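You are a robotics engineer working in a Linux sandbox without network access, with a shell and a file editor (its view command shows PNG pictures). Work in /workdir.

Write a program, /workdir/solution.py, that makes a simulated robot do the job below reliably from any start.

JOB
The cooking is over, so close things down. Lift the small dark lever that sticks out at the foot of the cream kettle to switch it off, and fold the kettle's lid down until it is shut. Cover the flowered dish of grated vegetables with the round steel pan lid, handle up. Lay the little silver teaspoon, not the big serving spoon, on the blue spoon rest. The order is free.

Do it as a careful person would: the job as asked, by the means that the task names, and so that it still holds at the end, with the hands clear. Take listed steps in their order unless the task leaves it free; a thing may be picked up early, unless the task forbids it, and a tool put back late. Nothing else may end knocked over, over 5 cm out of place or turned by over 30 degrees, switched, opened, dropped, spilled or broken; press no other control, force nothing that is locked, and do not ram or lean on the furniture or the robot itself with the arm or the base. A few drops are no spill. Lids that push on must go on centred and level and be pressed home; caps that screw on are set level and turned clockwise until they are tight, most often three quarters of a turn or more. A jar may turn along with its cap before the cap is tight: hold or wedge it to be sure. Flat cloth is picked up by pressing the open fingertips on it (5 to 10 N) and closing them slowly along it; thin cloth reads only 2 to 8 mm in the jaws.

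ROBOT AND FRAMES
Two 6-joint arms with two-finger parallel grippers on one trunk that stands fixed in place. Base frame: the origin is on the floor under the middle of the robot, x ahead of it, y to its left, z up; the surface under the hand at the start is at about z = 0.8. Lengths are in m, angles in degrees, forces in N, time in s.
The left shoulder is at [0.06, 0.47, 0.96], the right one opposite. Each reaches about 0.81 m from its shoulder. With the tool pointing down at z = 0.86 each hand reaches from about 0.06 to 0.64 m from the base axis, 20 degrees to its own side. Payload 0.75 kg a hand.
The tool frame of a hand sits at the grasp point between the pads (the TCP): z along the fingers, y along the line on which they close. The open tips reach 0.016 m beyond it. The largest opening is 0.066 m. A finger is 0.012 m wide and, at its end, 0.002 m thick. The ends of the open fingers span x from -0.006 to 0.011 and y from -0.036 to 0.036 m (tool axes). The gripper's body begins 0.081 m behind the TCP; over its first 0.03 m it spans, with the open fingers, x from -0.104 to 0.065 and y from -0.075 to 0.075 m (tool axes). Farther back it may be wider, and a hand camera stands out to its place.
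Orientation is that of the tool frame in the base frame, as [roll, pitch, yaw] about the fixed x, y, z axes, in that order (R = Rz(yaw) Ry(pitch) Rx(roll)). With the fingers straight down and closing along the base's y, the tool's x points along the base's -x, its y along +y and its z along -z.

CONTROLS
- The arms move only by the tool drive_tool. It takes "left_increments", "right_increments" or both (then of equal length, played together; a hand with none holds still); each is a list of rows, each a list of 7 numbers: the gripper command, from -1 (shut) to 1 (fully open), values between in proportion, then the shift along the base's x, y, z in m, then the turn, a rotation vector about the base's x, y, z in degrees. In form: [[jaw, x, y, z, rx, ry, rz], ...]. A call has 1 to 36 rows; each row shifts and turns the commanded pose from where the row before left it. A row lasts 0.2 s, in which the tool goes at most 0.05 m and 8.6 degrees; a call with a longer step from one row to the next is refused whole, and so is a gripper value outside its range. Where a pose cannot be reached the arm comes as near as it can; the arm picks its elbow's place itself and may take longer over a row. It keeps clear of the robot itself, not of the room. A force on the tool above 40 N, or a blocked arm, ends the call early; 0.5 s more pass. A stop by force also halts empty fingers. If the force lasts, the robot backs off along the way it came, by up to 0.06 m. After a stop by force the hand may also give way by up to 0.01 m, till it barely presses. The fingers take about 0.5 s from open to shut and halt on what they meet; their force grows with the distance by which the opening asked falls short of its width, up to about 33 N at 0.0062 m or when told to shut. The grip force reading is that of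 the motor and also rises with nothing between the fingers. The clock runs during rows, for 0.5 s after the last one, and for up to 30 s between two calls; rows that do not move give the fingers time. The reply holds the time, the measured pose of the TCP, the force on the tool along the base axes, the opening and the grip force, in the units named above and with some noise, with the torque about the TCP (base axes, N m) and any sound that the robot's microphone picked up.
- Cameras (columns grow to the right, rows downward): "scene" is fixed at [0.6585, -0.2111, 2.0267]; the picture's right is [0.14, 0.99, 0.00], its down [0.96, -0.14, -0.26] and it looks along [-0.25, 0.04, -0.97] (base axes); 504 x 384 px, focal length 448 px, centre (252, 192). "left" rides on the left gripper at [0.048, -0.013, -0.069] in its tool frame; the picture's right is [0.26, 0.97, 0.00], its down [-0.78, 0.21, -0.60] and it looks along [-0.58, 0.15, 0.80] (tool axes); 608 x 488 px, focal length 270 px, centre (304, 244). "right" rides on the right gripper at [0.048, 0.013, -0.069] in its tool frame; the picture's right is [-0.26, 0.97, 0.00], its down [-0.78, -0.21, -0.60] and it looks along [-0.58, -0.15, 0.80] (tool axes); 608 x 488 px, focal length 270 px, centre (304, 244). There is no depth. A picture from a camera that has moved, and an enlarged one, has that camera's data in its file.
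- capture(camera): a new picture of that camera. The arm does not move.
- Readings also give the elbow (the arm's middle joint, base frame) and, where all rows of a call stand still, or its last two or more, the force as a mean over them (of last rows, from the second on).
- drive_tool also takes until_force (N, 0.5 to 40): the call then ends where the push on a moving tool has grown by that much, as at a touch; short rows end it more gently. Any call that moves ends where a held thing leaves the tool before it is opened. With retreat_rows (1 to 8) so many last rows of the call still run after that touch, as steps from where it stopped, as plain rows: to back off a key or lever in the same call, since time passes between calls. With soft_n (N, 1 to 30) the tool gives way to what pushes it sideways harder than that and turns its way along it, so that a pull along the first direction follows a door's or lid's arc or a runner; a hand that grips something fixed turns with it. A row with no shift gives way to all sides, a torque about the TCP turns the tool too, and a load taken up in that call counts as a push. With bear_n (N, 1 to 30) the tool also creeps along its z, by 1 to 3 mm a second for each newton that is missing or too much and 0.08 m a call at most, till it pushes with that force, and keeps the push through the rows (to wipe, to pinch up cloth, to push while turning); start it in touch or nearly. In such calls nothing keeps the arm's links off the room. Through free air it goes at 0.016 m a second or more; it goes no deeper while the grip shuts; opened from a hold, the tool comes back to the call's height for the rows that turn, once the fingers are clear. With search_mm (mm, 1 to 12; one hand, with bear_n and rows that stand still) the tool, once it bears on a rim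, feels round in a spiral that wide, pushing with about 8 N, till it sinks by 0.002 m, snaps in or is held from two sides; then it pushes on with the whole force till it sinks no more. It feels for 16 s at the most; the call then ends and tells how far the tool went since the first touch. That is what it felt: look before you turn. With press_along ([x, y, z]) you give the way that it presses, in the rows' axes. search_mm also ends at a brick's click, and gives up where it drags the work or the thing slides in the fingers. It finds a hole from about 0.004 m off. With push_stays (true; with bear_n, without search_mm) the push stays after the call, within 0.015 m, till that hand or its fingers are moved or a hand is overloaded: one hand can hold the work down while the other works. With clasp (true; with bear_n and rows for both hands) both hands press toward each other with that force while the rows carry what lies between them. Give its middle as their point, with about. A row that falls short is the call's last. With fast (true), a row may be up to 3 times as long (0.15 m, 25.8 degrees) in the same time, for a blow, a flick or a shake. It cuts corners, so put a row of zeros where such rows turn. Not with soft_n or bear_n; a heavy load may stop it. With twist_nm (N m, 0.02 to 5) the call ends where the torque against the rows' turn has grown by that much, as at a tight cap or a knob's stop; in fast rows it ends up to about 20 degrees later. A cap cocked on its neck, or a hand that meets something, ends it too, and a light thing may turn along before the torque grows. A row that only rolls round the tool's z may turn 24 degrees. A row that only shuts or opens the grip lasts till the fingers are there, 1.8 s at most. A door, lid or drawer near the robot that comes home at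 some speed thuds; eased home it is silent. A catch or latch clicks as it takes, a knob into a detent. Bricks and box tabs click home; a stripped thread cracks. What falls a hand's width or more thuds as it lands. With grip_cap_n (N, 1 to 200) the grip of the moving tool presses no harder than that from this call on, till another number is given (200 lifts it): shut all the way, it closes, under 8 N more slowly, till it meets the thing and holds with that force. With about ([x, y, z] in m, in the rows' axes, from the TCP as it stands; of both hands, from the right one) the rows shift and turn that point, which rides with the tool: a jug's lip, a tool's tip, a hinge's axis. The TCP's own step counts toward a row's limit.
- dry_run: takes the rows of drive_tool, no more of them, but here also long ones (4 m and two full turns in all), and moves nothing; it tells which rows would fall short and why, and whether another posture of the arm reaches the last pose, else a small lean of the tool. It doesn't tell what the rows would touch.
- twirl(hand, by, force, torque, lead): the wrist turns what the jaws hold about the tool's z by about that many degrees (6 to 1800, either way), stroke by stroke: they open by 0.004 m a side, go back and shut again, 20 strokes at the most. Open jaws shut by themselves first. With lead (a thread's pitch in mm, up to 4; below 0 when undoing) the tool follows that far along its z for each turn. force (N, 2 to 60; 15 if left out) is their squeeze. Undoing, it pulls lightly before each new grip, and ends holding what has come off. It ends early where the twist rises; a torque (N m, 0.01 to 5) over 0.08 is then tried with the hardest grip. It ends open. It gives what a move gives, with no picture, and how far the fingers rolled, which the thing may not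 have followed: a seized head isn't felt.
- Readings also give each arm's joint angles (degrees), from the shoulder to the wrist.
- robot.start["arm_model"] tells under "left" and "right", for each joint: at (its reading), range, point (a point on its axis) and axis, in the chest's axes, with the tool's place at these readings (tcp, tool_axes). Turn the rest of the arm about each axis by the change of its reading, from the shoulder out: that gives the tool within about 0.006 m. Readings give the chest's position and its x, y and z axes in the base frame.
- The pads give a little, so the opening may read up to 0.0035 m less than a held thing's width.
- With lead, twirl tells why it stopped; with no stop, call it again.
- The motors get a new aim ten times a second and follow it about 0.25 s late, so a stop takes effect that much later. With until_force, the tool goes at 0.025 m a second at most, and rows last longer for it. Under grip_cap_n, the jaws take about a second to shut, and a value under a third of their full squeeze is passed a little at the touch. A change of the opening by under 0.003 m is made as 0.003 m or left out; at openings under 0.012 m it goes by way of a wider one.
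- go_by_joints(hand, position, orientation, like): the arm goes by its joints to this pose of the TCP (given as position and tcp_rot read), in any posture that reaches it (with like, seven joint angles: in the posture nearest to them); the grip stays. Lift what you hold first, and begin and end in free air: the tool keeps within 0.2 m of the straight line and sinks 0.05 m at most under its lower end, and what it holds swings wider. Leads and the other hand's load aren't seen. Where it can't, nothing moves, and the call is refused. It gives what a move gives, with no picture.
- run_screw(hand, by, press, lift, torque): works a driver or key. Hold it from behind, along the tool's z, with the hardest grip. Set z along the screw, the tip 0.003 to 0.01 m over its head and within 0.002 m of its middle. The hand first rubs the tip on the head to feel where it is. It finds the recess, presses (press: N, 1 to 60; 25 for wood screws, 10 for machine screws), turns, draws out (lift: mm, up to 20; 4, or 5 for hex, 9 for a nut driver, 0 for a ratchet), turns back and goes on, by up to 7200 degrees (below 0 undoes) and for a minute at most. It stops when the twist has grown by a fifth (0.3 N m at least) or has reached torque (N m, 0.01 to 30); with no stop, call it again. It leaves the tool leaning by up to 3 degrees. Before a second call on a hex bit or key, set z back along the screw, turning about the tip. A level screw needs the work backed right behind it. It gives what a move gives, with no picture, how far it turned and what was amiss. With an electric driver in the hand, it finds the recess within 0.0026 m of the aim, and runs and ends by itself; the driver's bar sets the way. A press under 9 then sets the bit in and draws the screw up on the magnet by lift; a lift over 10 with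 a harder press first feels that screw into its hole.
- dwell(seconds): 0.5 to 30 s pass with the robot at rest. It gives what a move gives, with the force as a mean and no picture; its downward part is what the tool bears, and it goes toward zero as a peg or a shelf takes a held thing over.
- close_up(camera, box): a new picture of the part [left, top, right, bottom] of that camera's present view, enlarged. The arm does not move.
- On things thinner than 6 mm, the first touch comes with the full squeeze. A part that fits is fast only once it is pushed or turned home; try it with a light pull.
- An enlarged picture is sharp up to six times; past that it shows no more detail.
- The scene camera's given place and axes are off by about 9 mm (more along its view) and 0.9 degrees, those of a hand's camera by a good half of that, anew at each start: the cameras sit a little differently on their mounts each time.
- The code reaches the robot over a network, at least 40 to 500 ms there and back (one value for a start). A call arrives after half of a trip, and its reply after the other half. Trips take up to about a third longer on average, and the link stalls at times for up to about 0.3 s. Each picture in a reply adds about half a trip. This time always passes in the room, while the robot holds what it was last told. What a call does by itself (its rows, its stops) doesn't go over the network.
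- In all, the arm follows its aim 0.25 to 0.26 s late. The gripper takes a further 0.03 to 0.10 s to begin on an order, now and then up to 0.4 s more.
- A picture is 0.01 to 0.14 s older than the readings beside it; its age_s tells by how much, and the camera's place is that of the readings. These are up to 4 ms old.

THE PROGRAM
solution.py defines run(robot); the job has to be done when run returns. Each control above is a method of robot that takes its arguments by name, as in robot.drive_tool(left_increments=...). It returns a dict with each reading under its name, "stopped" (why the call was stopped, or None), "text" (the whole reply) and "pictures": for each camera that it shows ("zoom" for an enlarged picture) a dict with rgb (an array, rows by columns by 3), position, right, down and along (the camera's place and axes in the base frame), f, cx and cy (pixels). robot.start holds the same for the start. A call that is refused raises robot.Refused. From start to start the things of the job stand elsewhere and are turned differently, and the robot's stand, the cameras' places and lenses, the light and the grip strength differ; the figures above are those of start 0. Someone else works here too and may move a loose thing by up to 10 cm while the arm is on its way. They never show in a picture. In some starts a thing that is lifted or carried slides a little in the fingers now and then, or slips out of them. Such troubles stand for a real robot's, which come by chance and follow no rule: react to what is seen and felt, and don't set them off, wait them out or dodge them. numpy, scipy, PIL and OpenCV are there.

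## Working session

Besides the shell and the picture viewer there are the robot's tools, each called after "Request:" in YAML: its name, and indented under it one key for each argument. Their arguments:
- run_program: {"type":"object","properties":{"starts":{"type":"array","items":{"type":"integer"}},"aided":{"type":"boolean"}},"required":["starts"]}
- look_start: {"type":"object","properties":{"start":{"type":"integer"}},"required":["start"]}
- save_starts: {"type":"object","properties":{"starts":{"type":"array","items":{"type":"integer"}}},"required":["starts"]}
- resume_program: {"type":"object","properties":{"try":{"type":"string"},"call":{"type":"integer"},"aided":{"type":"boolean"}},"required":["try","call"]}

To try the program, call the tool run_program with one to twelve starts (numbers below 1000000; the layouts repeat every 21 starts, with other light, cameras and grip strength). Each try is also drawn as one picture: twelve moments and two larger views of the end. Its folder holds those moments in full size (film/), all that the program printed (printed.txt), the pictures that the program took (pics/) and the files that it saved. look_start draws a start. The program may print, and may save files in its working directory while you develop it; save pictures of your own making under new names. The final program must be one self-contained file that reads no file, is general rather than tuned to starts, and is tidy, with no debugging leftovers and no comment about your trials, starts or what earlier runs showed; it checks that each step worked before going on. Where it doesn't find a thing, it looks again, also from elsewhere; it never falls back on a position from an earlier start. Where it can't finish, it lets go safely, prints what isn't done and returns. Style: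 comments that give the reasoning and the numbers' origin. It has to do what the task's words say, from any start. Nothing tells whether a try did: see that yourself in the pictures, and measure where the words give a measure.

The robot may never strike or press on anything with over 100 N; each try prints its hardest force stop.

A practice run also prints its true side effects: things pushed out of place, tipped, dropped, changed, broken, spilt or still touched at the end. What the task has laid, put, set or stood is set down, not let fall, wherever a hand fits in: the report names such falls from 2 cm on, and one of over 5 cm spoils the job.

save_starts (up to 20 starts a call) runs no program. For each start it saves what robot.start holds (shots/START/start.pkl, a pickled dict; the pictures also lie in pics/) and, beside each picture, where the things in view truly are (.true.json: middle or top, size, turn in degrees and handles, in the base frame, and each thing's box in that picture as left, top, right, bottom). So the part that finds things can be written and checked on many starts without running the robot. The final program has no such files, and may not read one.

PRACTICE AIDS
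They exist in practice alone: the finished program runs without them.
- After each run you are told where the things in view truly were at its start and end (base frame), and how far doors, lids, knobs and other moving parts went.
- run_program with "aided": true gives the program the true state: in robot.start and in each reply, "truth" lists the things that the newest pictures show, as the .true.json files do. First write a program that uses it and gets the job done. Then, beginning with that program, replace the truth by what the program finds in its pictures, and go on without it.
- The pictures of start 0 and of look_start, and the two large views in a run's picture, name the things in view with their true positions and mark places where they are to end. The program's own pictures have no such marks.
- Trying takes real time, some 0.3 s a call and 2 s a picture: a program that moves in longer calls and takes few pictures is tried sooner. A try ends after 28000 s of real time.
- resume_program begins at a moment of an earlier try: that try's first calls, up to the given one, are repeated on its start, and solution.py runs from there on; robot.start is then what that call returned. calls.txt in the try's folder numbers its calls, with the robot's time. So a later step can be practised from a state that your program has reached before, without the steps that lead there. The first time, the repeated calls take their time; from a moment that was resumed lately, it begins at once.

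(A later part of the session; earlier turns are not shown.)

Request:
run_program:
  starts: [1011,1012,1013,1014,1015,1016,1017,1018,1019,1020]

```text
start 1011: the program ran to its end; ended at 238 s after 138 calls; force stops 0; side effects: none; picture: runs/033_start1011/film.png
truly, at the start (base frame, m): kettle switch middle [0.394, -0.025, 0.829], turned to 14.0 degrees (shut 0.0, open 14.0); kettle lid middle [0.491, -0.023, 1.072], turned to 81.7 degrees (shut 0.0, open 82.0); steel pan lid middle [0.71, -0.182, 0.817], turned -90.0 degrees; flowered bowl middle [0.51, -0.2, 0.825], turned -90.0 degrees; teaspoon middle [0.314, -0.176, 0.807], turned -99.0 degrees; spoon rest middle [0.422, -0.421, 0.814], turned 79.0 degrees; kettle middle [0.49, -0.001, 0.914], turned -90.0 degrees; place mat middle [0.412, 0.555, 0.803], turned -90.0 degrees
truly, at the end (base frame, m): kettle switch middle [0.398, -0.024, 0.838], turned to 0.0 degrees (shut 0.0, open 14.0); kettle lid middle [0.495, 0.028, 1.015], turned to -0.0 degrees (shut 0.0, open 82.0); steel pan lid middle [0.51, -0.2, 0.862], turned -65.0 degrees; flowered bowl middle [0.51, -0.2, 0.825], turned -90.0 degrees; teaspoon middle [0.43, -0.416, 0.817], turned 79.0 degrees; spoon rest middle [0.422, -0.421, 0.814], turned 79.0 degrees; place mat middle [0.412, 0.555, 0.803], turned -90.0 degrees
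truly, parts that move: kettle switch turns from 0 (shut) to 14 (open) degrees: 14 at the start, -0 to 14 on the way, 0 at the end; kettle lid turns from 0 (shut) to 82 (open) degrees: 81.7 at the start, -0 to 81.9 on the way, -0 at the end; small plate knob turns from 0 (shut) to -250 (open) degrees: -0 at the start, -0 to -0 on the way, -0 at the end; large plate knob turns from 0 (shut) to -250 (open) degrees: -0 at the start, -0 to -0 on the way, -0 at the end

start 1012: the program ran to its end; ended at 213 s after 132 calls; force stops 0; side effects: none; picture: runs/033_start1012/film.png
truly, at the start (base frame, m): kettle switch middle [0.344, 0.025, 0.829], turned to 14.0 degrees (shut 0.0, open 14.0); kettle lid middle [0.441, 0.027, 1.072], turned to 81.7 degrees (shut 0.0, open 82.0); steel pan lid middle [0.66, -0.132, 0.817], turned -90.0 degrees; flowered bowl middle [0.46, -0.15, 0.825], turned -90.0 degrees; teaspoon middle [0.25, -0.14, 0.807], turned -102.0 degrees; spoon rest middle [0.388, -0.375, 0.814], turned 78.0 degrees; place mat middle [0.362, 0.605, 0.803], turned -90.0 degrees; kettle middle [0.44, 0.049, 0.914], turned -90.0 degrees
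truly, at the end (base frame, m): kettle switch middle [0.348, 0.027, 0.838], turned to 0.0 degrees (shut 0.0, open 14.0); kettle lid middle [0.445, 0.079, 1.015], turned to -0.0 degrees (shut 0.0, open 82.0); steel pan lid middle [0.459, -0.15, 0.862], turned -69.0 degrees; flowered bowl middle [0.46, -0.15, 0.825], turned -90.0 degrees; teaspoon middle [0.393, -0.371, 0.817], turned 79.0 degrees; spoon rest middle [0.388, -0.375, 0.814], turned 78.0 degrees; place mat middle [0.362, 0.605, 0.803], turned -90.0 degrees
truly, parts that move: kettle switch turns from 0 (shut) to 14 (open) degrees: 14 at the start, -0 to 14 on the way, 0 at the end; kettle lid turns from 0 (shut) to 82 (open) degrees: 81.7 at the start, -0 to 81.8 on the way, -0 at the end; small plate knob turns from 0 (shut) to -250 (open) degrees: -0 at the start, -0 to -0 on the way, -0 at the end; large plate knob turns from 0 (shut) to -250 (open) degrees: -0 at the start, -0 to -0 on the way, -0 at the end

start 1013: the program ran to its end; ended at 233 s after 130 calls; force stops 0; side effects: none; picture: runs/033_start1013/film.png
truly, at the start (base frame, m): kettle switch middle [0.344, 0.025, 0.829], turned to 14.0 degrees (shut 0.0, open 14.0); kettle lid middle [0.441, 0.027, 1.072], turned to 81.7 degrees (shut 0.0, open 82.0); steel pan lid middle [0.66, -0.132, 0.817], turned -90.0 degrees; flowered bowl middle [0.46, -0.15, 0.825], turned -90.0 degrees; teaspoon middle [0.247, -0.137, 0.807], turned -82.0 degrees; spoon rest middle [0.33, -0.399, 0.814], turned 122.0 degrees; place mat middle [0.362, 0.605, 0.803], turned -90.0 degrees; kettle middle [0.44, 0.049, 0.914], turned -90.0 degrees
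truly, at the end (base frame, m): kettle switch middle [0.345, 0.028, 0.838], turned to 0.0 degrees (shut 0.0, open 14.0); kettle lid middle [0.443, 0.078, 1.015], turned to -0.0 degrees (shut 0.0, open 82.0); steel pan lid middle [0.459, -0.149, 0.862], turned -67.0 degrees; flowered bowl middle [0.46, -0.15, 0.825], turned -90.0 degrees; teaspoon middle [0.33, -0.388, 0.817], turned 123.0 degrees; spoon rest middle [0.33, -0.399, 0.814], turned 122.0 degrees; place mat middle [0.362, 0.605, 0.803], turned -90.0 degrees
truly, parts that move: kettle switch turns from 0 (shut) to 14 (open) degrees: 14 at the start, -0 to 14 on the way, 0 at the end; kettle lid turns from 0 (shut) to 82 (open) degrees: 81.7 at the start, -0 to 81.9 on the way, -0 at the end; small plate knob turns from 0 (shut) to -250 (open) degrees: -0 at the start, -0 to -0 on the way, -0 at the end; large plate knob turns from 0 (shut) to -250 (open) degrees: -0 at the start, -0 to -0 on the way, -0 at the end

start 1014: the program ran to its end; ended at 212 s after 117 calls; force stops 0; side effects: none; picture: runs/033_start1014/film.png
truly, at the start (base frame, m): kettle switch middle [0.344, 0.025, 0.829], turned to 14.0 degrees (shut 0.0, open 14.0); kettle lid middle [0.441, 0.027, 1.072], turned to 81.7 degrees (shut 0.0, open 82.0); steel pan lid middle [0.66, -0.132, 0.817], turned -90.0 degrees; flowered bowl middle [0.46, -0.15, 0.825], turned -90.0 degrees; teaspoon middle [0.275, -0.126, 0.807], turned 63.0 degrees; spoon rest middle [0.329, -0.426, 0.814], turned 70.0 degrees; place mat middle [0.362, 0.605, 0.803], turned -90.0 degrees; kettle middle [0.44, 0.048, 0.914], turned -90.0 degrees
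truly, at the end (base frame, m): kettle switch middle [0.347, 0.027, 0.838], turned to 0.0 degrees (shut 0.0, open 14.0); kettle lid middle [0.445, 0.078, 1.015], turned to -0.0 degrees (shut 0.0, open 82.0); steel pan lid middle [0.458, -0.15, 0.862], turned -65.0 degrees; flowered bowl middle [0.46, -0.15, 0.825], turned -90.0 degrees; teaspoon middle [0.34, -0.419, 0.817], turned 69.0 degrees; spoon rest middle [0.329, -0.426, 0.814], turned 70.0 degrees; place mat middle [0.362, 0.605, 0.803], turned -90.0 degrees
truly, parts that move: kettle switch turns from 0 (shut) to 14 (open) degrees: 14 at the start, -0 to 14 on the way, 0 at the end; kettle lid turns from 0 (shut) to 82 (open) degrees: 81.7 at the start, -0 to 81.8 on the way, -0 at the end; small plate knob turns from 0 (shut) to -250 (open) degrees: -0 at the start, -0 to -0 on the way, -0 at the end

start 1015: the program ran to its end; ended at 235 s after 115 calls; force stops 0; side effects: none; picture: runs/033_start1015/film.png
truly, at the start (base frame, m): kettle switch middle [0.344, 0.025, 0.829], turned to 14.0 degrees (shut 0.0, open 14.0); kettle lid middle [0.441, 0.027, 1.072], turned to 81.7 degrees (shut 0.0, open 82.0); steel pan lid middle [0.66, -0.132, 0.817], turned -90.0 degrees; flowered bowl middle [0.46, -0.15, 0.825], turned -90.0 degrees; teaspoon middle [0.322, -0.102, 0.807], turned 69.0 degrees; spoon rest middle [0.352, -0.365, 0.814], turned 51.0 degrees; place mat middle [0.362, 0.605, 0.803], turned -90.0 degrees; kettle middle [0.44, 0.048, 0.914], turned -90.0 degrees
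truly, at the end (base frame, m): kettle switch middle [0.347, 0.027, 0.838], turned to 0.0 degrees (shut 0.0, open 14.0); kettle lid middle [0.445, 0.078, 1.015], turned to -0.0 degrees (shut 0.0, open 82.0); steel pan lid middle [0.459, -0.15, 0.862], turned -68.0 degrees; flowered bowl middle [0.46, -0.15, 0.825], turned -90.0 degrees; teaspoon middle [0.357, -0.365, 0.817], turned 51.0 degrees; spoon rest middle [0.352, -0.365, 0.814], turned 51.0 degrees; place mat middle [0.362, 0.605, 0.803], turned -90.0 degrees
truly, parts that move: kettle switch turns from 0 (shut) to 14 (open) degrees: 14 at the start, -0 to 14 on the way, 0 at the end; kettle lid turns from 0 (shut) to 82 (open) degrees: 81.7 at the start, -0 to 81.9 on the way, -0 at the end; small plate knob turns from 0 (shut) to -250 (open) degrees: -0 at the start, -0 to -0 on the way, -0 at the end; large plate knob turns from 0 (shut) to -250 (open) degrees: -0 at the start, -0 to -0 on the way, -0 at the end

start 1016: the program ran to its end; ended at 262 s after 158 calls; force stops 0; side effects: none; picture: runs/033_start1016/film.png
truly, at the start (base frame, m): kettle switch middle [0.344, 0.025, 0.829], turned to 14.0 degrees (shut 0.0, open 14.0); kettle lid middle [0.441, 0.027, 1.072], turned to 81.7 degrees (shut 0.0, open 82.0); steel pan lid middle [0.66, -0.132, 0.817], turned -90.0 degrees; flowered bowl middle [0.46, -0.15, 0.825], turned -90.0 degrees; teaspoon middle [0.307, -0.111, 0.807], turned -122.0 degrees; spoon rest middle [0.358, -0.349, 0.814], turned -8.0 degrees; place mat middle [0.362, 0.605, 0.803], turned -90.0 degrees; kettle middle [0.44, 0.048, 0.914], turned -90.0 degrees
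truly, at the end (base frame, m): kettle switch middle [0.344, 0.027, 0.838], turned to 0.0 degrees (shut 0.0, open 14.0); kettle lid middle [0.442, 0.078, 1.015], turned to -0.0 degrees (shut 0.0, open 82.0); steel pan lid middle [0.459, -0.148, 0.862], turned -90.0 degrees; flowered bowl middle [0.46, -0.15, 0.825], turned -90.0 degrees; teaspoon middle [0.364, -0.358, 0.817], turned -8.0 degrees; spoon rest middle [0.358, -0.349, 0.814], turned -8.0 degrees; place mat middle [0.362, 0.605, 0.803], turned -90.0 degrees
truly, parts that move: kettle switch turns from 0 (shut) to 14 (open) degrees: 14 at the start, -0 to 14 on the way, 0 at the end; kettle lid turns from 0 (shut) to 82 (open) degrees: 81.7 at the start, -0 to 81.9 on the way, -0 at the end; small plate knob turns from 0 (shut) to -250 (open) degrees: -0 at the start, -0 to -0 on the way, -0 at the end; large plate knob turns from 0 (shut) to -250 (open) degrees: -0 at the start, -0 to -0 on the way, -0 at the end
the dish covered: the lid is no longer where it was

start 1017: the program ran to its end; ended at 202 s after 110 calls; force stops 0; side effects: none; picture: runs/033_start1017/film.png
truly, at the start (base frame, m): kettle switch middle [0.344, 0.075, 0.829], turned to 14.0 degrees (shut 0.0, open 14.0); kettle lid middle [0.441, 0.077, 1.072], turned to 81.7 degrees (shut 0.0, open 82.0); steel pan lid middle [0.66, -0.082, 0.817], turned -90.0 degrees; flowered bowl middle [0.46, -0.1, 0.825], turned -90.0 degrees; teaspoon middle [0.246, -0.001, 0.807], turned 95.0 degrees; spoon rest middle [0.351, -0.258, 0.814], turned 177.0 degrees; place mat middle [0.362, 0.655, 0.803], turned -90.0 degrees
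truly, at the end (base frame, m): kettle switch middle [0.35, 0.076, 0.838], turned to 0.0 degrees (shut 0.0, open 14.0); kettle lid middle [0.447, 0.128, 1.015], turned to -0.0 degrees (shut 0.0, open 82.0); steel pan lid middle [0.458, -0.1, 0.862], turned -64.0 degrees; flowered bowl middle [0.46, -0.1, 0.825], turned -90.0 degrees; teaspoon middle [0.341, -0.253, 0.818], turned 177.0 degrees; spoon rest middle [0.351, -0.258, 0.814], turned 177.0 degrees; place mat middle [0.362, 0.655, 0.803], turned -90.0 degrees
truly, parts that move: kettle switch turns from 0 (shut) to 14 (open) degrees: 14 at the start, -0 to 14 on the way, 0 at the end; kettle lid turns from 0 (shut) to 82 (open) degrees: 81.7 at the start, -0 to 81.9 on the way, -0 at the end; small plate knob turns from 0 (shut) to -250 (open) degrees: -0 at the start, -0 to -0 on the way, -0 at the end; utensil drawer slides from 0 (shut) to 330 (open) mm: 0 at the start, 0 to 0 on the way, 0 at the end

start 1018: the program ran to its end; ended at 761 s after 568 calls; force stops 0; side effects: teaspoon on the floor; teaspoon was dropped, not set down; picture: runs/033_start1018/film.png
truly, at the start (base frame, m): kettle switch middle [0.344, -0.025, 0.829], turned to 14.0 degrees (shut 0.0, open 14.0); kettle lid middle [0.441, -0.023, 1.072], turned to 81.7 degrees (shut 0.0, open 82.0); steel pan lid middle [0.66, -0.182, 0.817], turned -90.0 degrees; flowered bowl middle [0.46, -0.2, 0.825], turned -90.0 degrees; teaspoon middle [0.281, -0.242, 0.807], turned 142.0 degrees; spoon rest middle [0.335, -0.409, 0.814], turned -171.0 degrees; place mat middle [0.362, 0.555, 0.803], turned -90.0 degrees; kettle middle [0.44, -0.002, 0.914], turned -90.0 degrees
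truly, at the end (base frame, m): kettle switch middle [0.348, -0.021, 0.838], turned to 0.0 degrees (shut 0.0, open 14.0); kettle lid middle [0.446, 0.029, 1.015], turned to -0.0 degrees (shut 0.0, open 82.0); steel pan lid middle [0.461, -0.198, 0.862], turned -68.0 degrees; flowered bowl middle [0.46, -0.2, 0.825], turned -90.0 degrees; spoon rest middle [0.335, -0.409, 0.814], turned -171.0 degrees; place mat middle [0.362, 0.555, 0.803], turned -90.0 degrees
truly, parts that move: kettle switch turns from 0 (shut) to 14 (open) degrees: 14 at the start, 0 to 14 on the way, 0 at the end; kettle lid turns from 0 (shut) to 82 (open) degrees: 81.7 at the start, -0 to 81.9 on the way, -0 at the end; small plate knob turns from 0 (shut) to -250 (open) degrees: -0 at the start, -0 to -0 on the way, -0 at the end; large plate knob turns from 0 (shut) to -250 (open) degrees: -0 at the start, -0 to -0 on the way, -0 at the end
the teaspoon on the rest: the spoon is no longer where it was
the teaspoon on the rest: stopped in row 5 (right hand): the held thing left the tool
the teaspoon on the rest: stopped in row 6 (right hand): the held thing left the tool
the teaspoon on the rest: the spoon is not in the hand
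the teaspoon on the rest: not found: spoon
the dish covered: stopped in row 5 (right hand): the held thing left the tool
Not done: the teaspoon on the rest

start 1019: the program ran to its end; ended at 210 s after 106 calls; force stops 0; side effects: none; picture: runs/033_start1019/film.png
truly, at the start (base frame, m): kettle switch middle [0.394, -0.025, 0.829], turned to 14.0 degrees (shut 0.0, open 14.0); kettle lid middle [0.491, -0.023, 1.072], turned to 81.7 degrees (shut 0.0, open 82.0); steel pan lid middle [0.71, -0.182, 0.817], turned -90.0 degrees; flowered bowl middle [0.51, -0.2, 0.825], turned -90.0 degrees; teaspoon middle [0.331, -0.186, 0.807], turned 152.0 degrees; spoon rest middle [0.334, -0.374, 0.814], turned -95.0 degrees; place mat middle [0.412, 0.555, 0.803], turned -90.0 degrees; kettle middle [0.49, -0.001, 0.914], turned -90.0 degrees
truly, at the end (base frame, m): kettle switch middle [0.399, -0.024, 0.838], turned to 0.0 degrees (shut 0.0, open 14.0); kettle lid middle [0.496, 0.028, 1.015], turned to -0.0 degrees (shut 0.0, open 82.0); steel pan lid middle [0.511, -0.2, 0.862], turned -88.0 degrees; flowered bowl middle [0.51, -0.2, 0.825], turned -90.0 degrees; teaspoon middle [0.328, -0.381, 0.817], turned -96.0 degrees; spoon rest middle [0.334, -0.374, 0.814], turned -95.0 degrees; place mat middle [0.412, 0.555, 0.803], turned -90.0 degrees
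truly, parts that move: kettle switch turns from 0 (shut) to 14 (open) degrees: 14 at the start, -0 to 14 on the way, 0 at the end; kettle lid turns from 0 (shut) to 82 (open) degrees: 81.7 at the start, -0 to 81.9 on the way, -0 at the end; small plate knob turns from 0 (shut) to -250 (open) degrees: -0 at the start, -0 to -0 on the way, -0 at the end

start 1020: the program ran to its end; ended at 204 s after 111 calls; force stops 0; side effects: none; picture: runs/033_start1020/film.png
truly, at the start (base frame, m): kettle switch middle [0.344, 0.025, 0.829], turned to 14.0 degrees (shut 0.0, open 14.0); kettle lid middle [0.441, 0.027, 1.072], turned to 81.7 degrees (shut 0.0, open 82.0); steel pan lid middle [0.66, -0.132, 0.817], turned -90.0 degrees; flowered bowl middle [0.46, -0.15, 0.825], turned -90.0 degrees; teaspoon middle [0.319, -0.138, 0.807], turned -78.0 degrees; spoon rest middle [0.393, -0.424, 0.814], turned -77.0 degrees; place mat middle [0.362, 0.605, 0.803], turned -90.0 degrees; kettle middle [0.44, 0.048, 0.914], turned -90.0 degrees
truly, at the end (base frame, m): kettle switch middle [0.349, 0.028, 0.838], turned to 0.0 degrees (shut 0.0, open 14.0); kettle lid middle [0.446, 0.079, 1.015], turned to -0.0 degrees (shut 0.0, open 82.0); steel pan lid middle [0.46, -0.15, 0.862], turned -67.0 degrees; flowered bowl middle [0.46, -0.15, 0.825], turned -90.0 degrees; teaspoon middle [0.388, -0.434, 0.817], turned -78.0 degrees; spoon rest middle [0.393, -0.424, 0.814], turned -77.0 degrees; place mat middle [0.362, 0.605, 0.803], turned -90.0 degrees
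truly, parts that move: kettle switch turns from 0 (shut) to 14 (open) degrees: 14 at the start, -0 to 14 on the way, 0 at the end; kettle lid turns from 0 (shut) to 82 (open) degrees: 81.7 at the start, -0 to 81.9 on the way, -0 at the end; small plate knob turns from 0 (shut) to -250 (open) degrees: -0 at the start, -0 to -0 on the way, -0 at the end
```

```bash
cd /workdir; ls runs/033_start1018; cat runs/033_start1018/printed.txt; cat runs/033_start1018/calls.txt | cut -c1-220; ls runs/033_start1018/pics | head -100
```

```text
calls.txt
film
film.png
pics
printed.txt
solution.py
the teaspoon on the rest: the spoon is no longer where it was
the teaspoon on the rest: stopped in row 5 (right hand): the held thing left the tool
the teaspoon on the rest: stopped in row 6 (right hand): the held thing left the tool
the teaspoon on the rest: the spoon is not in the hand
the teaspoon on the rest: not found: spoon
the dish covered: stopped in row 5 (right hand): the held thing left the tool
Not done: the teaspoon on the rest
1 3.9 s drive_tool
2 4.1 s capture
3 4.6 s close_up
4 5.0 s close_up
5 5.5 s close_up
6 6.0 s close_up
7 6.5 s close_up
8 7.0 s close_up
9 7.5 s close_up
10 8.0 s close_up
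11 8.5 s close_up
12 19.6 s drive_tool
13 19.8 s capture
14 23.7 s drive_tool
15 23.9 s capture
16 30.1 s drive_tool
17 30.3 s capture
18 32.8 s drive_tool
19 33.0 s capture
20 39.0 s drive_tool
21 42.8 s drive_tool
22 43.9 s drive_tool
23 44.1 s capture
24 46.2 s drive_tool
25 50.6 s drive_tool
26 50.8 s capture
27 51.4 s close_up
28 51.8 s close_up
29 52.3 s close_up
30 52.8 s close_up
31 53.2 s close_up
32 53.7 s close_up
33 54.2 s close_up
34 54.6 s close_up
35 55.1 s close_up
36 63.8 s drive_tool
37 68.0 s drive_tool
38 69.1 s drive_tool
39 69.3 s capture
40 71.1 s drive_tool
41 72.8 s drive_tool
42 73.9 s drive_tool
43 74.1 s capture
44 76.1 s drive_tool
45 76.3 s capture
46 78.0 s drive_tool
47 80.1 s drive_tool
48 81.8 s drive_tool
49 86.0 s drive_tool
50 86.2 s capture
51 86.7 s close_up
52 87.2 s close_up
53 87.7 s close_up
54 88.2 s close_up
55 88.8 s close_up
56 89.3 s close_up
57 89.8 s close_up
58 90.3 s close_up
59 90.7 s close_up
60 100.5 s drive_tool
61 104.8 s drive_tool
62 105.9 s drive_tool
63 106.1 s capture
64 108.0 s drive_tool
65 109.7 s drive_tool
66 110.8 s drive_tool
67 111.0 s capture
68 113.1 s drive_tool
69 113.3 s capture
70 115.0 s drive_tool
71 116.7 s drive_tool
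72 119.3 s drive_tool
73 121.0 s drive_tool
74 124.7 s drive_tool
75 124.9 s capture
76 125.4 s close_up
77 126.0 s close_up
78 126.5 s close_up
79 127.0 s close_up
80 127.5 s close_up
81 128.0 s close_up
82 128.4 s close_up
83 128.9 s close_up
84 129.5 s close_up
85 141.8 s drive_tool
86 149.6 s drive_tool
87 149.8 s capture
88 151.7 s drive_tool
89 153.4 s drive_tool
90 154.5 s drive_tool
91 154.7 s capture
92 156.5 s drive_tool
93 156.7 s capture
94 158.2 s drive_tool
95 159.9 s drive_tool
96 161.6 s drive_tool
97 169.5 s drive_tool
98 169.7 s capture
99 170.2 s close_up
100 170.7 s close_up
101 171.2 s close_up
102 171.6 s close_up
103 172.1 s close_up
104 172.6 s close_up
105 173.0 s close_up
106 173.5 s close_up
107 173.9 s close_up
108 182.4 s drive_tool
109 185.5 s drive_tool
110 185.7 s capture
111 186.8 s capture
112 187.4 s close_up
113 187.9 s close_up
114 188.5 s close_up
115 189.0 s close_up
116 193.3 s drive_tool
117 193.5 s capture
118 194.6 s capture
119 195.0 s close_up
120 195.5 s close_up
121 196.0 s close_up
122 196.6 s close_up
123 202.1 s drive_tool
124 202.3 s capture
125 203.3 s capture
126 203.9 s close_up
127 204.4 s close_up
128 204.9 s close_up
129 205.4 s close_up
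130 209.5 s drive_tool
131 209.7 s capture
132 211.0 s capture
133 211.5 s close_up
134 212.0 s close_up
135 212.5 s close_up
136 213.1 s close_up
137 217.4 s drive_tool
138 217.6 s capture
139 218.5 s capture
140 219.0 s close_up
141 219.5 s close_up
142 219.9 s close_up
143 220.5 s close_up
144 224.0 s drive_tool
145 224.2 s capture
146 225.4 s capture
147 226.0 s close_up
148 226.5 s close_up
149 227.1 s close_up
150 227.6 s close_up
151 231.3 s drive_tool
152 231.5 s capture
153 232.7 s capture
154 233.2 s close_up
155 233.7 s close_up
156 234.2 s close_up
157 234.7 s close_up
158 239.9 s drive_tool
159 240.1 s capture
160 241.5 s capture
161 242.1 s close_up
162 242.6 s close_up
163 243.2 s close_up
164 243.8 s close_up
165 249.8 s drive_tool
166 250.0 s capture
167 250.5 s close_up
168 251.1 s close_up
169 251.6 s close_up
170 252.1 s close_up
171 252.6 s close_up
172 253.1 s close_up
173 253.5 s close_up
174 254.0 s close_up
175 254.5 s close_up
176 263.6 s drive_tool
177 266.7 s drive_tool
178 266.9 s capture
179 268.3 s capture
180 268.9 s close_up
181 269.5 s close_up
182 270.0 s close_up
183 270.6 s close_up
184 275.0 s drive_tool
185 275.2 s capture
186 276.4 s capture
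187 277.0 s close_up
188 277.6 s close_up
189 278.2 s close_up
190 278.7 s close_up
191 284.8 s drive_tool
192 284.9 s capture
193 286.2 s capture
194 286.9 s close_up
195 287.4 s close_up
196 288.0 s close_up
197 288.6 s close_up
198 292.8 s drive_tool
199 292.9 s capture
200 294.3 s capture
201 294.9 s close_up
202 295.4 s close_up
203 296.1 s close_up
204 296.6 s close_up
205 300.8 s drive_tool
206 301.0 s capture
207 302.3 s capture
208 302.9 s close_up
209 303.4 s close_up
210 303.9 s close_up
211 304.5 s close_up
212 308.0 s drive_tool
213 308.2 s capture
214 309.5 s capture
215 310.1 s close_up
216 310.6 s close_up
217 311.2 s close_up
218 311.7 s close_up
219 315.3 s drive_tool
220 315.5 s capture
221 316.7 s capture
222 317.2 s close_up
223 317.7 s close_up
224 318.3 s close_up
225 318.8 s close_up
226 324.4 s drive_tool
227 324.6 s capture
228 325.8 s capture
229 326.4 s close_up
230 326.9 s close_up
231 327.5 s close_up
232 328.1 s close_up
233 330.9 s drive_tool
234 334.3 s drive_tool
235 335.4 s drive_tool
236 335.6 s capture
237 337.6 s drive_tool
238 339.5 s drive_tool
239 340.6 s drive_tool
240 342.1 s drive_tool
241 343.8 s drive_tool
242 346.1 s drive_tool
243 347.6 s drive_tool
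244 347.8 s capture
245 354.8 s drive_tool
246 355.0 s capture
247 355.5 s close_up
248 356.0 s close_up
249 356.5 s close_up
250 356.9 s close_up
251 357.4 s close_up
252 357.9 s close_up
253 358.4 s close_up
254 358.8 s close_up
255 359.4 s close_up
256 367.9 s drive_tool
257 371.1 s drive_tool
258 371.2 s capture
259 372.4 s capture
260 372.9 s close_up
261 373.4 s close_up
262 374.0 s close_up
263 374.5 s close_up
264 379.0 s drive_tool
265 379.2 s capture
266 380.6 s capture
267 381.1 s close_up
268 381.6 s close_up
269 382.1 s close_up
270 382.7 s close_up
271 388.4 s drive_tool
272 388.6 s capture
273 389.7 s capture
274 390.3 s close_up
275 390.8 s close_up
276 391.4 s close_up
277 392.0 s close_up
278 396.0 s drive_tool
279 396.2 s capture
280 397.6 s capture
281 398.1 s close_up
282 398.6 s close_up
283 399.1 s close_up
284 399.6 s close_up
285 404.1 s drive_tool
286 404.3 s capture
287 405.3 s capture
288 405.9 s close_up
289 406.4 s close_up
290 406.9 s close_up
291 407.4 s close_up
292 410.4 s drive_tool
293 410.6 s capture
294 411.7 s capture
295 412.3 s close_up
296 412.7 s close_up
297 413.3 s close_up
298 413.8 s close_up
299 417.4 s drive_tool
300 417.6 s capture
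301 418.9 s capture
302 419.3 s close_up
303 419.8 s close_up
304 420.3 s close_up
305 420.7 s close_up
306 425.9 s drive_tool
307 426.1 s capture
308 427.2 s capture
309 427.7 s close_up
310 428.2 s close_up
311 428.7 s close_up
312 429.2 s close_up
313 431.8 s drive_tool
314 435.3 s drive_tool
315 436.4 s drive_tool
316 436.6 s capture
317 436.9 s close_up
318 437.2 s close_up
319 442.0 s drive_tool
320 443.7 s drive_tool
321 447.8 s drive_tool
322 455.4 s drive_tool
323 455.6 s capture
324 456.2 s close_up
325 456.6 s close_up
326 457.1 s close_up
327 457.6 s close_up
328 458.0 s close_up
329 458.5 s close_up
330 458.9 s close_up
331 459.4 s close_up
332 459.9 s close_up
333 468.0 s drive_tool
334 471.1 s drive_tool
335 471.3 s capture
336 472.4 s capture
337 473.0 s close_up
338 473.5 s close_up
339 474.1 s close_up
340 474.6 s close_up
341 478.4 s drive_tool
342 478.6 s capture
343 479.8 s capture
344 480.4 s close_up
345 480.9 s close_up
346 481.4 s close_up
347 481.9 s close_up
348 487.2 s drive_tool
349 487.3 s capture
350 488.4 s capture
351 489.0 s close_up
352 489.5 s close_up
353 490.1 s close_up
354 490.6 s close_up
355 494.2 s drive_tool
356 494.4 s capture
357 495.7 s capture
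358 496.3 s close_up
359 496.8 s close_up
360 497.3 s close_up
361 497.8 s close_up
362 501.9 s drive_tool
363 502.0 s capture
364 503.4 s capture
365 503.9 s close_up
366 504.4 s close_up
367 504.9 s close_up
368 505.4 s close_up
369 508.7 s drive_tool
370 508.9 s capture
371 510.2 s capture
372 510.8 s close_up
373 511.3 s close_up
374 511.8 s close_up
375 512.3 s close_up
376 515.9 s drive_tool
377 516.1 s capture
378 517.5 s capture
379 518.1 s close_up
380 518.6 s close_up
381 519.2 s close_up
382 519.7 s close_up
383 524.8 s drive_tool
384 525.0 s capture
385 526.1 s capture
386 526.6 s close_up
387 527.2 s close_up
388 527.8 s close_up
389 528.4 s close_up
390 533.9 s drive_tool
391 534.1 s capture
392 536.8 s drive_tool
393 542.0 s drive_tool
394 543.1 s drive_tool
395 543.3 s capture
396 545.8 s drive_tool
397 546.9 s drive_tool
398 548.0 s drive_tool
399 549.1 s drive_tool
400 550.2 s drive_tool
401 550.4 s capture
402 552.1 s drive_tool
403 552.3 s capture
404 553.8 s drive_tool
405 556.3 s drive_tool
406 558.4 s drive_tool
407 560.1 s drive_tool
408 565.6 s drive_tool
409 565.8 s capture
410 566.3 s close_up
411 566.9 s close_up
412 567.4 s close_up
413 567.9 s close_up
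414 568.3 s close_up
415 568.8 s close_up
416 569.3 s close_up
417 569.8 s close_up
418 570.2 s close_up
419 579.9 s drive_tool
420 583.1 s drive_tool
421 583.3 s capture
422 584.7 s capture
423 585.2 s close_up
424 585.8 s close_up
425 586.3 s close_up
426 586.8 s close_up
427 590.8 s drive_tool
428 591.0 s capture
429 592.5 s capture
430 593.0 s close_up
431 593.6 s close_up
432 594.1 s close_up
433 594.6 s close_up
434 600.2 s drive_tool
435 600.4 s capture
436 601.8 s capture
437 602.4 s close_up
438 603.0 s close_up
439 603.5 s close_up
440 604.1 s close_up
441 607.7 s drive_tool
442 607.9 s capture
443 609.4 s capture
444 610.0 s close_up
445 610.4 s close_up
446 611.1 s close_up
447 611.6 s close_up
448 615.7 s drive_tool
449 615.9 s capture
450 617.4 s capture
451 617.9 s close_up
452 618.5 s close_up
453 619.0 s close_up
454 619.6 s close_up
455 623.1 s drive_tool
456 623.3 s capture
457 625.2 s capture
458 625.8 s close_up
459 626.5 s close_up
460 627.1 s close_up
461 627.6 s close_up
462 631.2 s drive_tool
463 631.4 s capture
464 632.9 s capture
465 633.4 s close_up
466 633.9 s close_up
467 634.4 s close_up
468 634.9 s close_up
469 640.0 s drive_tool
470 640.1 s capture
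471 641.4 s capture
472 641.9 s close_up
473 642.4 s close_up
474 643.0 s close_up
475 643.4 s close_up
476 646.7 s drive_tool
477 646.9 s capture
478 649.5 s drive_tool
479 652.3 s drive_tool
480 653.4 s drive_tool
481 653.6 s capture
482 656.4 s drive_tool
483 656.6 s capture
484 658.9 s drive_tool
485 659.1 s capture
486 660.8 s drive_tool
487 662.5 s drive_tool
488 664.6 s drive_tool
489 668.1 s drive_tool
490 669.2 s drive_tool
491 669.4 s capture
492 669.8 s close_up
493 670.1 s close_up
494 670.5 s close_up
495 670.9 s close_up
496 673.8 s drive_tool
497 674.9 s drive_tool
498 676.2 s drive_tool
499 677.9 s drive_tool
500 683.0 s drive_tool
501 683.2 s capture
502 683.7 s close_up
503 684.1 s close_up
504 684.6 s close_up
505 685.0 s close_up
506 685.5 s close_up
507 685.9 s close_up
508 686.4 s close_up
509 686.8 s close_up
510 687.3 s close_up
511 694.0 s drive_tool
512 697.2 s drive_tool
513 697.4 s capture
514 698.8 s capture
515 699.3 s close_up
516 699.9 s close_up
517 700.4 s close_up
518 700.9 s close_up
519 704.6 s drive_tool
520 704.8 s capture
521 706.2 s capture
522 706.8 s close_up
523 707.2 s close_up
524 707.8 s close_up
525 708.3 s close_up
526 714.0 s drive_tool
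527 714.2 s capture
528 715.5 s capture
529 716.0 s close_up
530 716.5 s close_up
531 717.0 s close_up
532 717.5 s close_up
533 721.1 s drive_tool
534 721.3 s capture
535 722.6 s capture
536 723.2 s close_up
537 723.7 s close_up
538 724.2 s close_up
539 724.7 s close_up
540 728.9 s drive_tool
541 729.1 s capture
542 730.6 s capture
543 731.2 s close_up
544 731.7 s close_up
545 732.3 s close_up
546 732.8 s close_up
547 736.1 s drive_tool
548 736.3 s capture
549 738.1 s capture
550 738.7 s close_up
551 739.2 s close_up
552 739.7 s close_up
553 740.2 s close_up
554 743.5 s drive_tool
555 743.7 s capture
556 745.2 s capture
557 745.8 s close_up
558 746.2 s close_up
559 746.8 s close_up
560 747.3 s close_up
561 752.0 s drive_tool
562 752.2 s capture
563 753.5 s capture
564 754.0 s close_up
565 754.4 s close_up
566 754.9 s close_up
567 755.4 s close_up
568 761.1 s drive_tool
000_left.json
000_left.png
000_right.json
000_right.png
000_scene.json
000_scene.png
002_scene.json
002_scene.png
003_zoom.json
003_zoom.png
004_zoom.json
004_zoom.png
005_zoom.json
005_zoom.png
006_zoom.json
006_zoom.png
007_zoom.json
007_zoom.png
008_zoom.json
008_zoom.png
009_zoom.json
009_zoom.png
010_zoom.json
010_zoom.png
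011_zoom.json
011_zoom.png
014_right.json
014_right.png
016_right.json
016_right.png
019_right.json
019_right.png
021_right.json
021_right.png
026_right.json
026_right.png
031_scene.json
031_scene.png
032_zoom.json
032_zoom.png
033_zoom.json
033_zoom.png
034_zoom.json
034_zoom.png
035_zoom.json
035_zoom.png
036_zoom.json
036_zoom.png
037_zoom.json
037_zoom.png
038_zoom.json
038_zoom.png
039_zoom.json
039_zoom.png
040_zoom.json
040_zoom.png
046_right.json
046_right.png
050_right.json
050_right.png
053_right.json
053_right.png
060_scene.json
060_scene.png
061_zoom.json
061_zoom.png
062_zoom.json
062_zoom.png
063_zoom.json
063_zoom.png
064_zoom.json
064_zoom.png
065_zoom.json
065_zoom.png
066_zoom.json
066_zoom.png
067_zoom.json
067_zoom.png
068_zoom.json
068_zoom.png
069_zoom.json
069_zoom.png
075_right.json
075_right.png
079_right.json
079_right.png
082_right.json
082_right.png
089_scene.json
089_scene.png
090_zoom.json
090_zoom.png
091_zoom.json
091_zoom.png
092_zoom.json
092_zoom.png
093_zoom.json
093_zoom.png
094_zoom.json
094_zoom.png
```

View /workdir/runs/033_start1018/film.png

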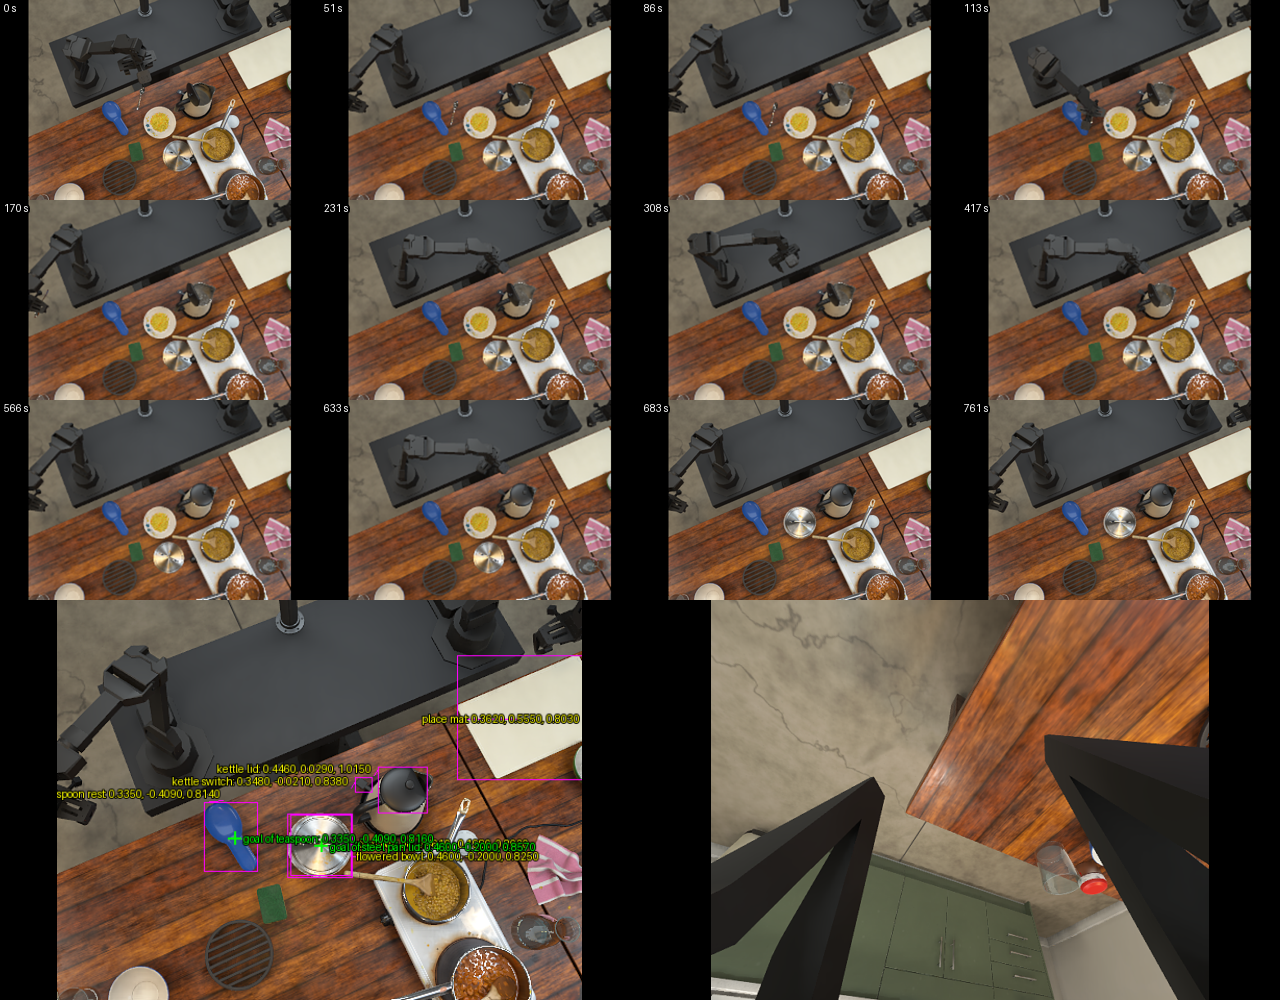

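```bash
cd /workdir; ls runs/033_start1018/pics | grep -v zoom | grep png | head -30; cat dev/ld.py | head -60; cat dev/rp.py
```

```text
000_left.png
000_right.png
000_scene.png
002_scene.png
014_right.png
016_right.png
019_right.png
021_right.png
026_right.png
031_scene.png
046_right.png
050_right.png
053_right.png
060_scene.png
075_right.png
079_right.png
082_right.png
089_scene.png
103_right.png
107_right.png
109_right.png
116_scene.png
129_right.png
130_right.png
137_right.png
138_right.png
144_right.png
145_right.png
152_right.png
153_right.png
import pickle,cv2,glob,sys,time,numpy as np
sys.path.insert(0,'/workdir/dev')
from lib import *
import lib; lib.mark=lambda *a,**k:None
np.set_printoptions(precision=4,suppress=True,linewidth=200)
def _un(r):
    for p in (r.get('pictures') or {}).values():
        if p['rgb'].ndim<3: p['rgb']=cv2.imdecode(p['rgb'],1)
    return r
def _rich(v):
    if not isinstance(v,dict): return v
    if '_view' in v: return asview(v|{'rgb':cv2.imdecode(v['rgb'],1),'free':cv2.imdecode(v['free'],0)})
    if '_sighted' in v: s=Sighted([0,0,0]); s.__dict__.update(v); 'open_by' in v and setattr(s,'is_open',v['open_by']>0); return s
    return {a:_rich(b) for a,b in v.items()}
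def brief(v):
    if isinstance(v,float): return '%.4g'%v
    if isinstance(v,Sighted): return '(%.3f %.3f %.3f y%.0f s%.2f%s)'%(*v.place,v.yaw,v.score,' o%d'%v.is_open if hasattr(v,'is_open') else '')
    if isinstance(v,dict): return ' '.join('%s=%s'%(a,brief(b)) for a,b in v.items() if not isinstance(b,View))
    if isinstance(v,np.ndarray): return np.array2string(v,precision=3,separator=',').replace('\n','').replace(' ','')
    return str(v)
def notes(L,*tags):
    for n,t,k in L['notes']:
        if not tags or t in tags: print(n,t,brief(k))
def runs(n): return sorted(glob.glob('/workdir/runs/%03d_start*'%n),key=lambda d:int(d.split('start')[-1].split('_')[0]))
def load(d):
    L=pickle.load(open(d+'/log.pkl','rb')); _un(L['start'])
    for c in L['calls']: _un(c[2])
    L['notes']=[(n,t,_rich(k)) for n,t,k in L['notes']]
    return L
def pic(r): return list(r['pictures'].values())[0]
def show(ims,cols=4,scale=1,path='/workdir/tmp/m.png'):
    out=[]
    for im in ims:
        im=np.asarray(im,np.float32)
        if im.ndim==2: im=np.dstack([im]*3)
        out.append(cv2.resize(np.clip(im,0,255).astype(np.uint8),None,fx=scale,fy=scale,interpolation=cv2.INTER_AREA if scale<1 else cv2.INTER_CUBIC))
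    h=max(i.shape[0] for i in out); w=max(i.shape[1] for i in out)
    W=np.zeros((h*((len(out)+cols-1)//cols),w*cols,3),np.uint8)
    for k,i in enumerate(out): W[h*(k//cols):h*(k//cols)+i.shape[0],w*(k%cols):w*(k%cols)+i.shape[1]]=i
    cv2.imwrite(path,W[...,::-1])
def dots(im,uv,col=(0,255,0),r=1):
    for u in np.reshape(uv,(-1,2)):
        if np.abs(u).max()<5000: cv2.circle(im,(int(round(u[0]*8)),int(round(u[1]*8))),int(r*8),col,-1,cv2.LINE_AA,3)
def text(im,t,y=16): cv2.putText(im,str(t),(4,y),0,.5,(255,255,0),1,cv2.LINE_AA)
def u8(v): return np.ascontiguousarray(v.rgb.astype(np.uint8))
def asview(d):
    v=View.__new__(View); v.__dict__.update(d); v.rgb=v.rgb.astype(np.float32); v.free=v.free.astype(np.float32); return v
def data(d):
    L=pickle.load(open(d+'/log.pkl','rb')); D={'dir':d,'L':L}
    for n,tag,k in L['notes']:
        if tag=='survey': D['survey']=asview(k['view'])
        if tag=='zoom': D['z '+k['name']]=asview(k['view'])
        if tag=='look': D[k['name']]=asview(k['view']); D['n '+k['name']]=k
        if tag=='end': D.update(k)
    D['truth0']={t['name']:t for t in L['start']['truth']}
    return D
DS=sorted(glob.glob('/workdir/runs/00[89]_start*'),key=lambda d:int(d.split('start')[-1]))
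class Fake:
    def __init__(s,start): s.start=start
def offline(L,k=0,errors=None):
"""replay of pictures saved by a clean run"""
import json,glob,re,os
from ld import *
def picture(f):
    j=json.load(open(f[:-4]+'.json')); j['rgb']=cv2.imread(f)[...,::-1].copy(); return j
class Replay:
    def __init__(s,d,n):
        fs=sorted(glob.glob(d+'/pics/*.png')); s.fs=[f for f in fs if int(os.path.basename(f)[:3])>=n]
    def capture(s,camera): return {'pictures':{camera:picture(s.fs.pop(0))}}
    def close_up(s,camera,box): return {'pictures':{'zoom':picture(s.fs.pop(0))}}
def surveys(d):
    fs=sorted(glob.glob(d+'/pics/*.png')); out=[]
    for i,f in enumerate(fs):
        if f.endswith('scene.png') and not os.path.basename(f).startswith('000'):
            k=0
            while i+1+k<len(fs) and fs[i+1+k].endswith('zoom.png'): k+=1
            if k>=5: out.append(int(os.path.basename(f)[:3]))
    return out
def survey_view(d,n): return scene_view(Replay(d,n),MIDDLE,EXTENT,0.0011)
def place_for(view,start=None):
    start=start or pickle.load(open('/workdir/shots/200/start.pkl','rb'))
    w=Workplace(Fake(start)); w.view=view; w.edge=front_edge(view); w.find(set(NEEDED)|{'stirrer'},view,MIDDLE,EXTENT); return w
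def spoon_parts(view,found):
    bright, grey = hues(view)[0], greyness(view)
    bowl = np.vstack([circle(SPOON_BOWL, r, 30) for r in (0.003, 0.006, 0.009, 0.011)])
    for s in found:
        tone, hl = np.percentile(view.sample(bright, s.points(bowl)), [50, 95]) + 1
        print('  ',brief(s),'grey %.2f hl %.0f tone %.0f ratio %.2f'%(view.sample(grey, s.points(bowl)).mean(),hl,tone,hl/tone))
```

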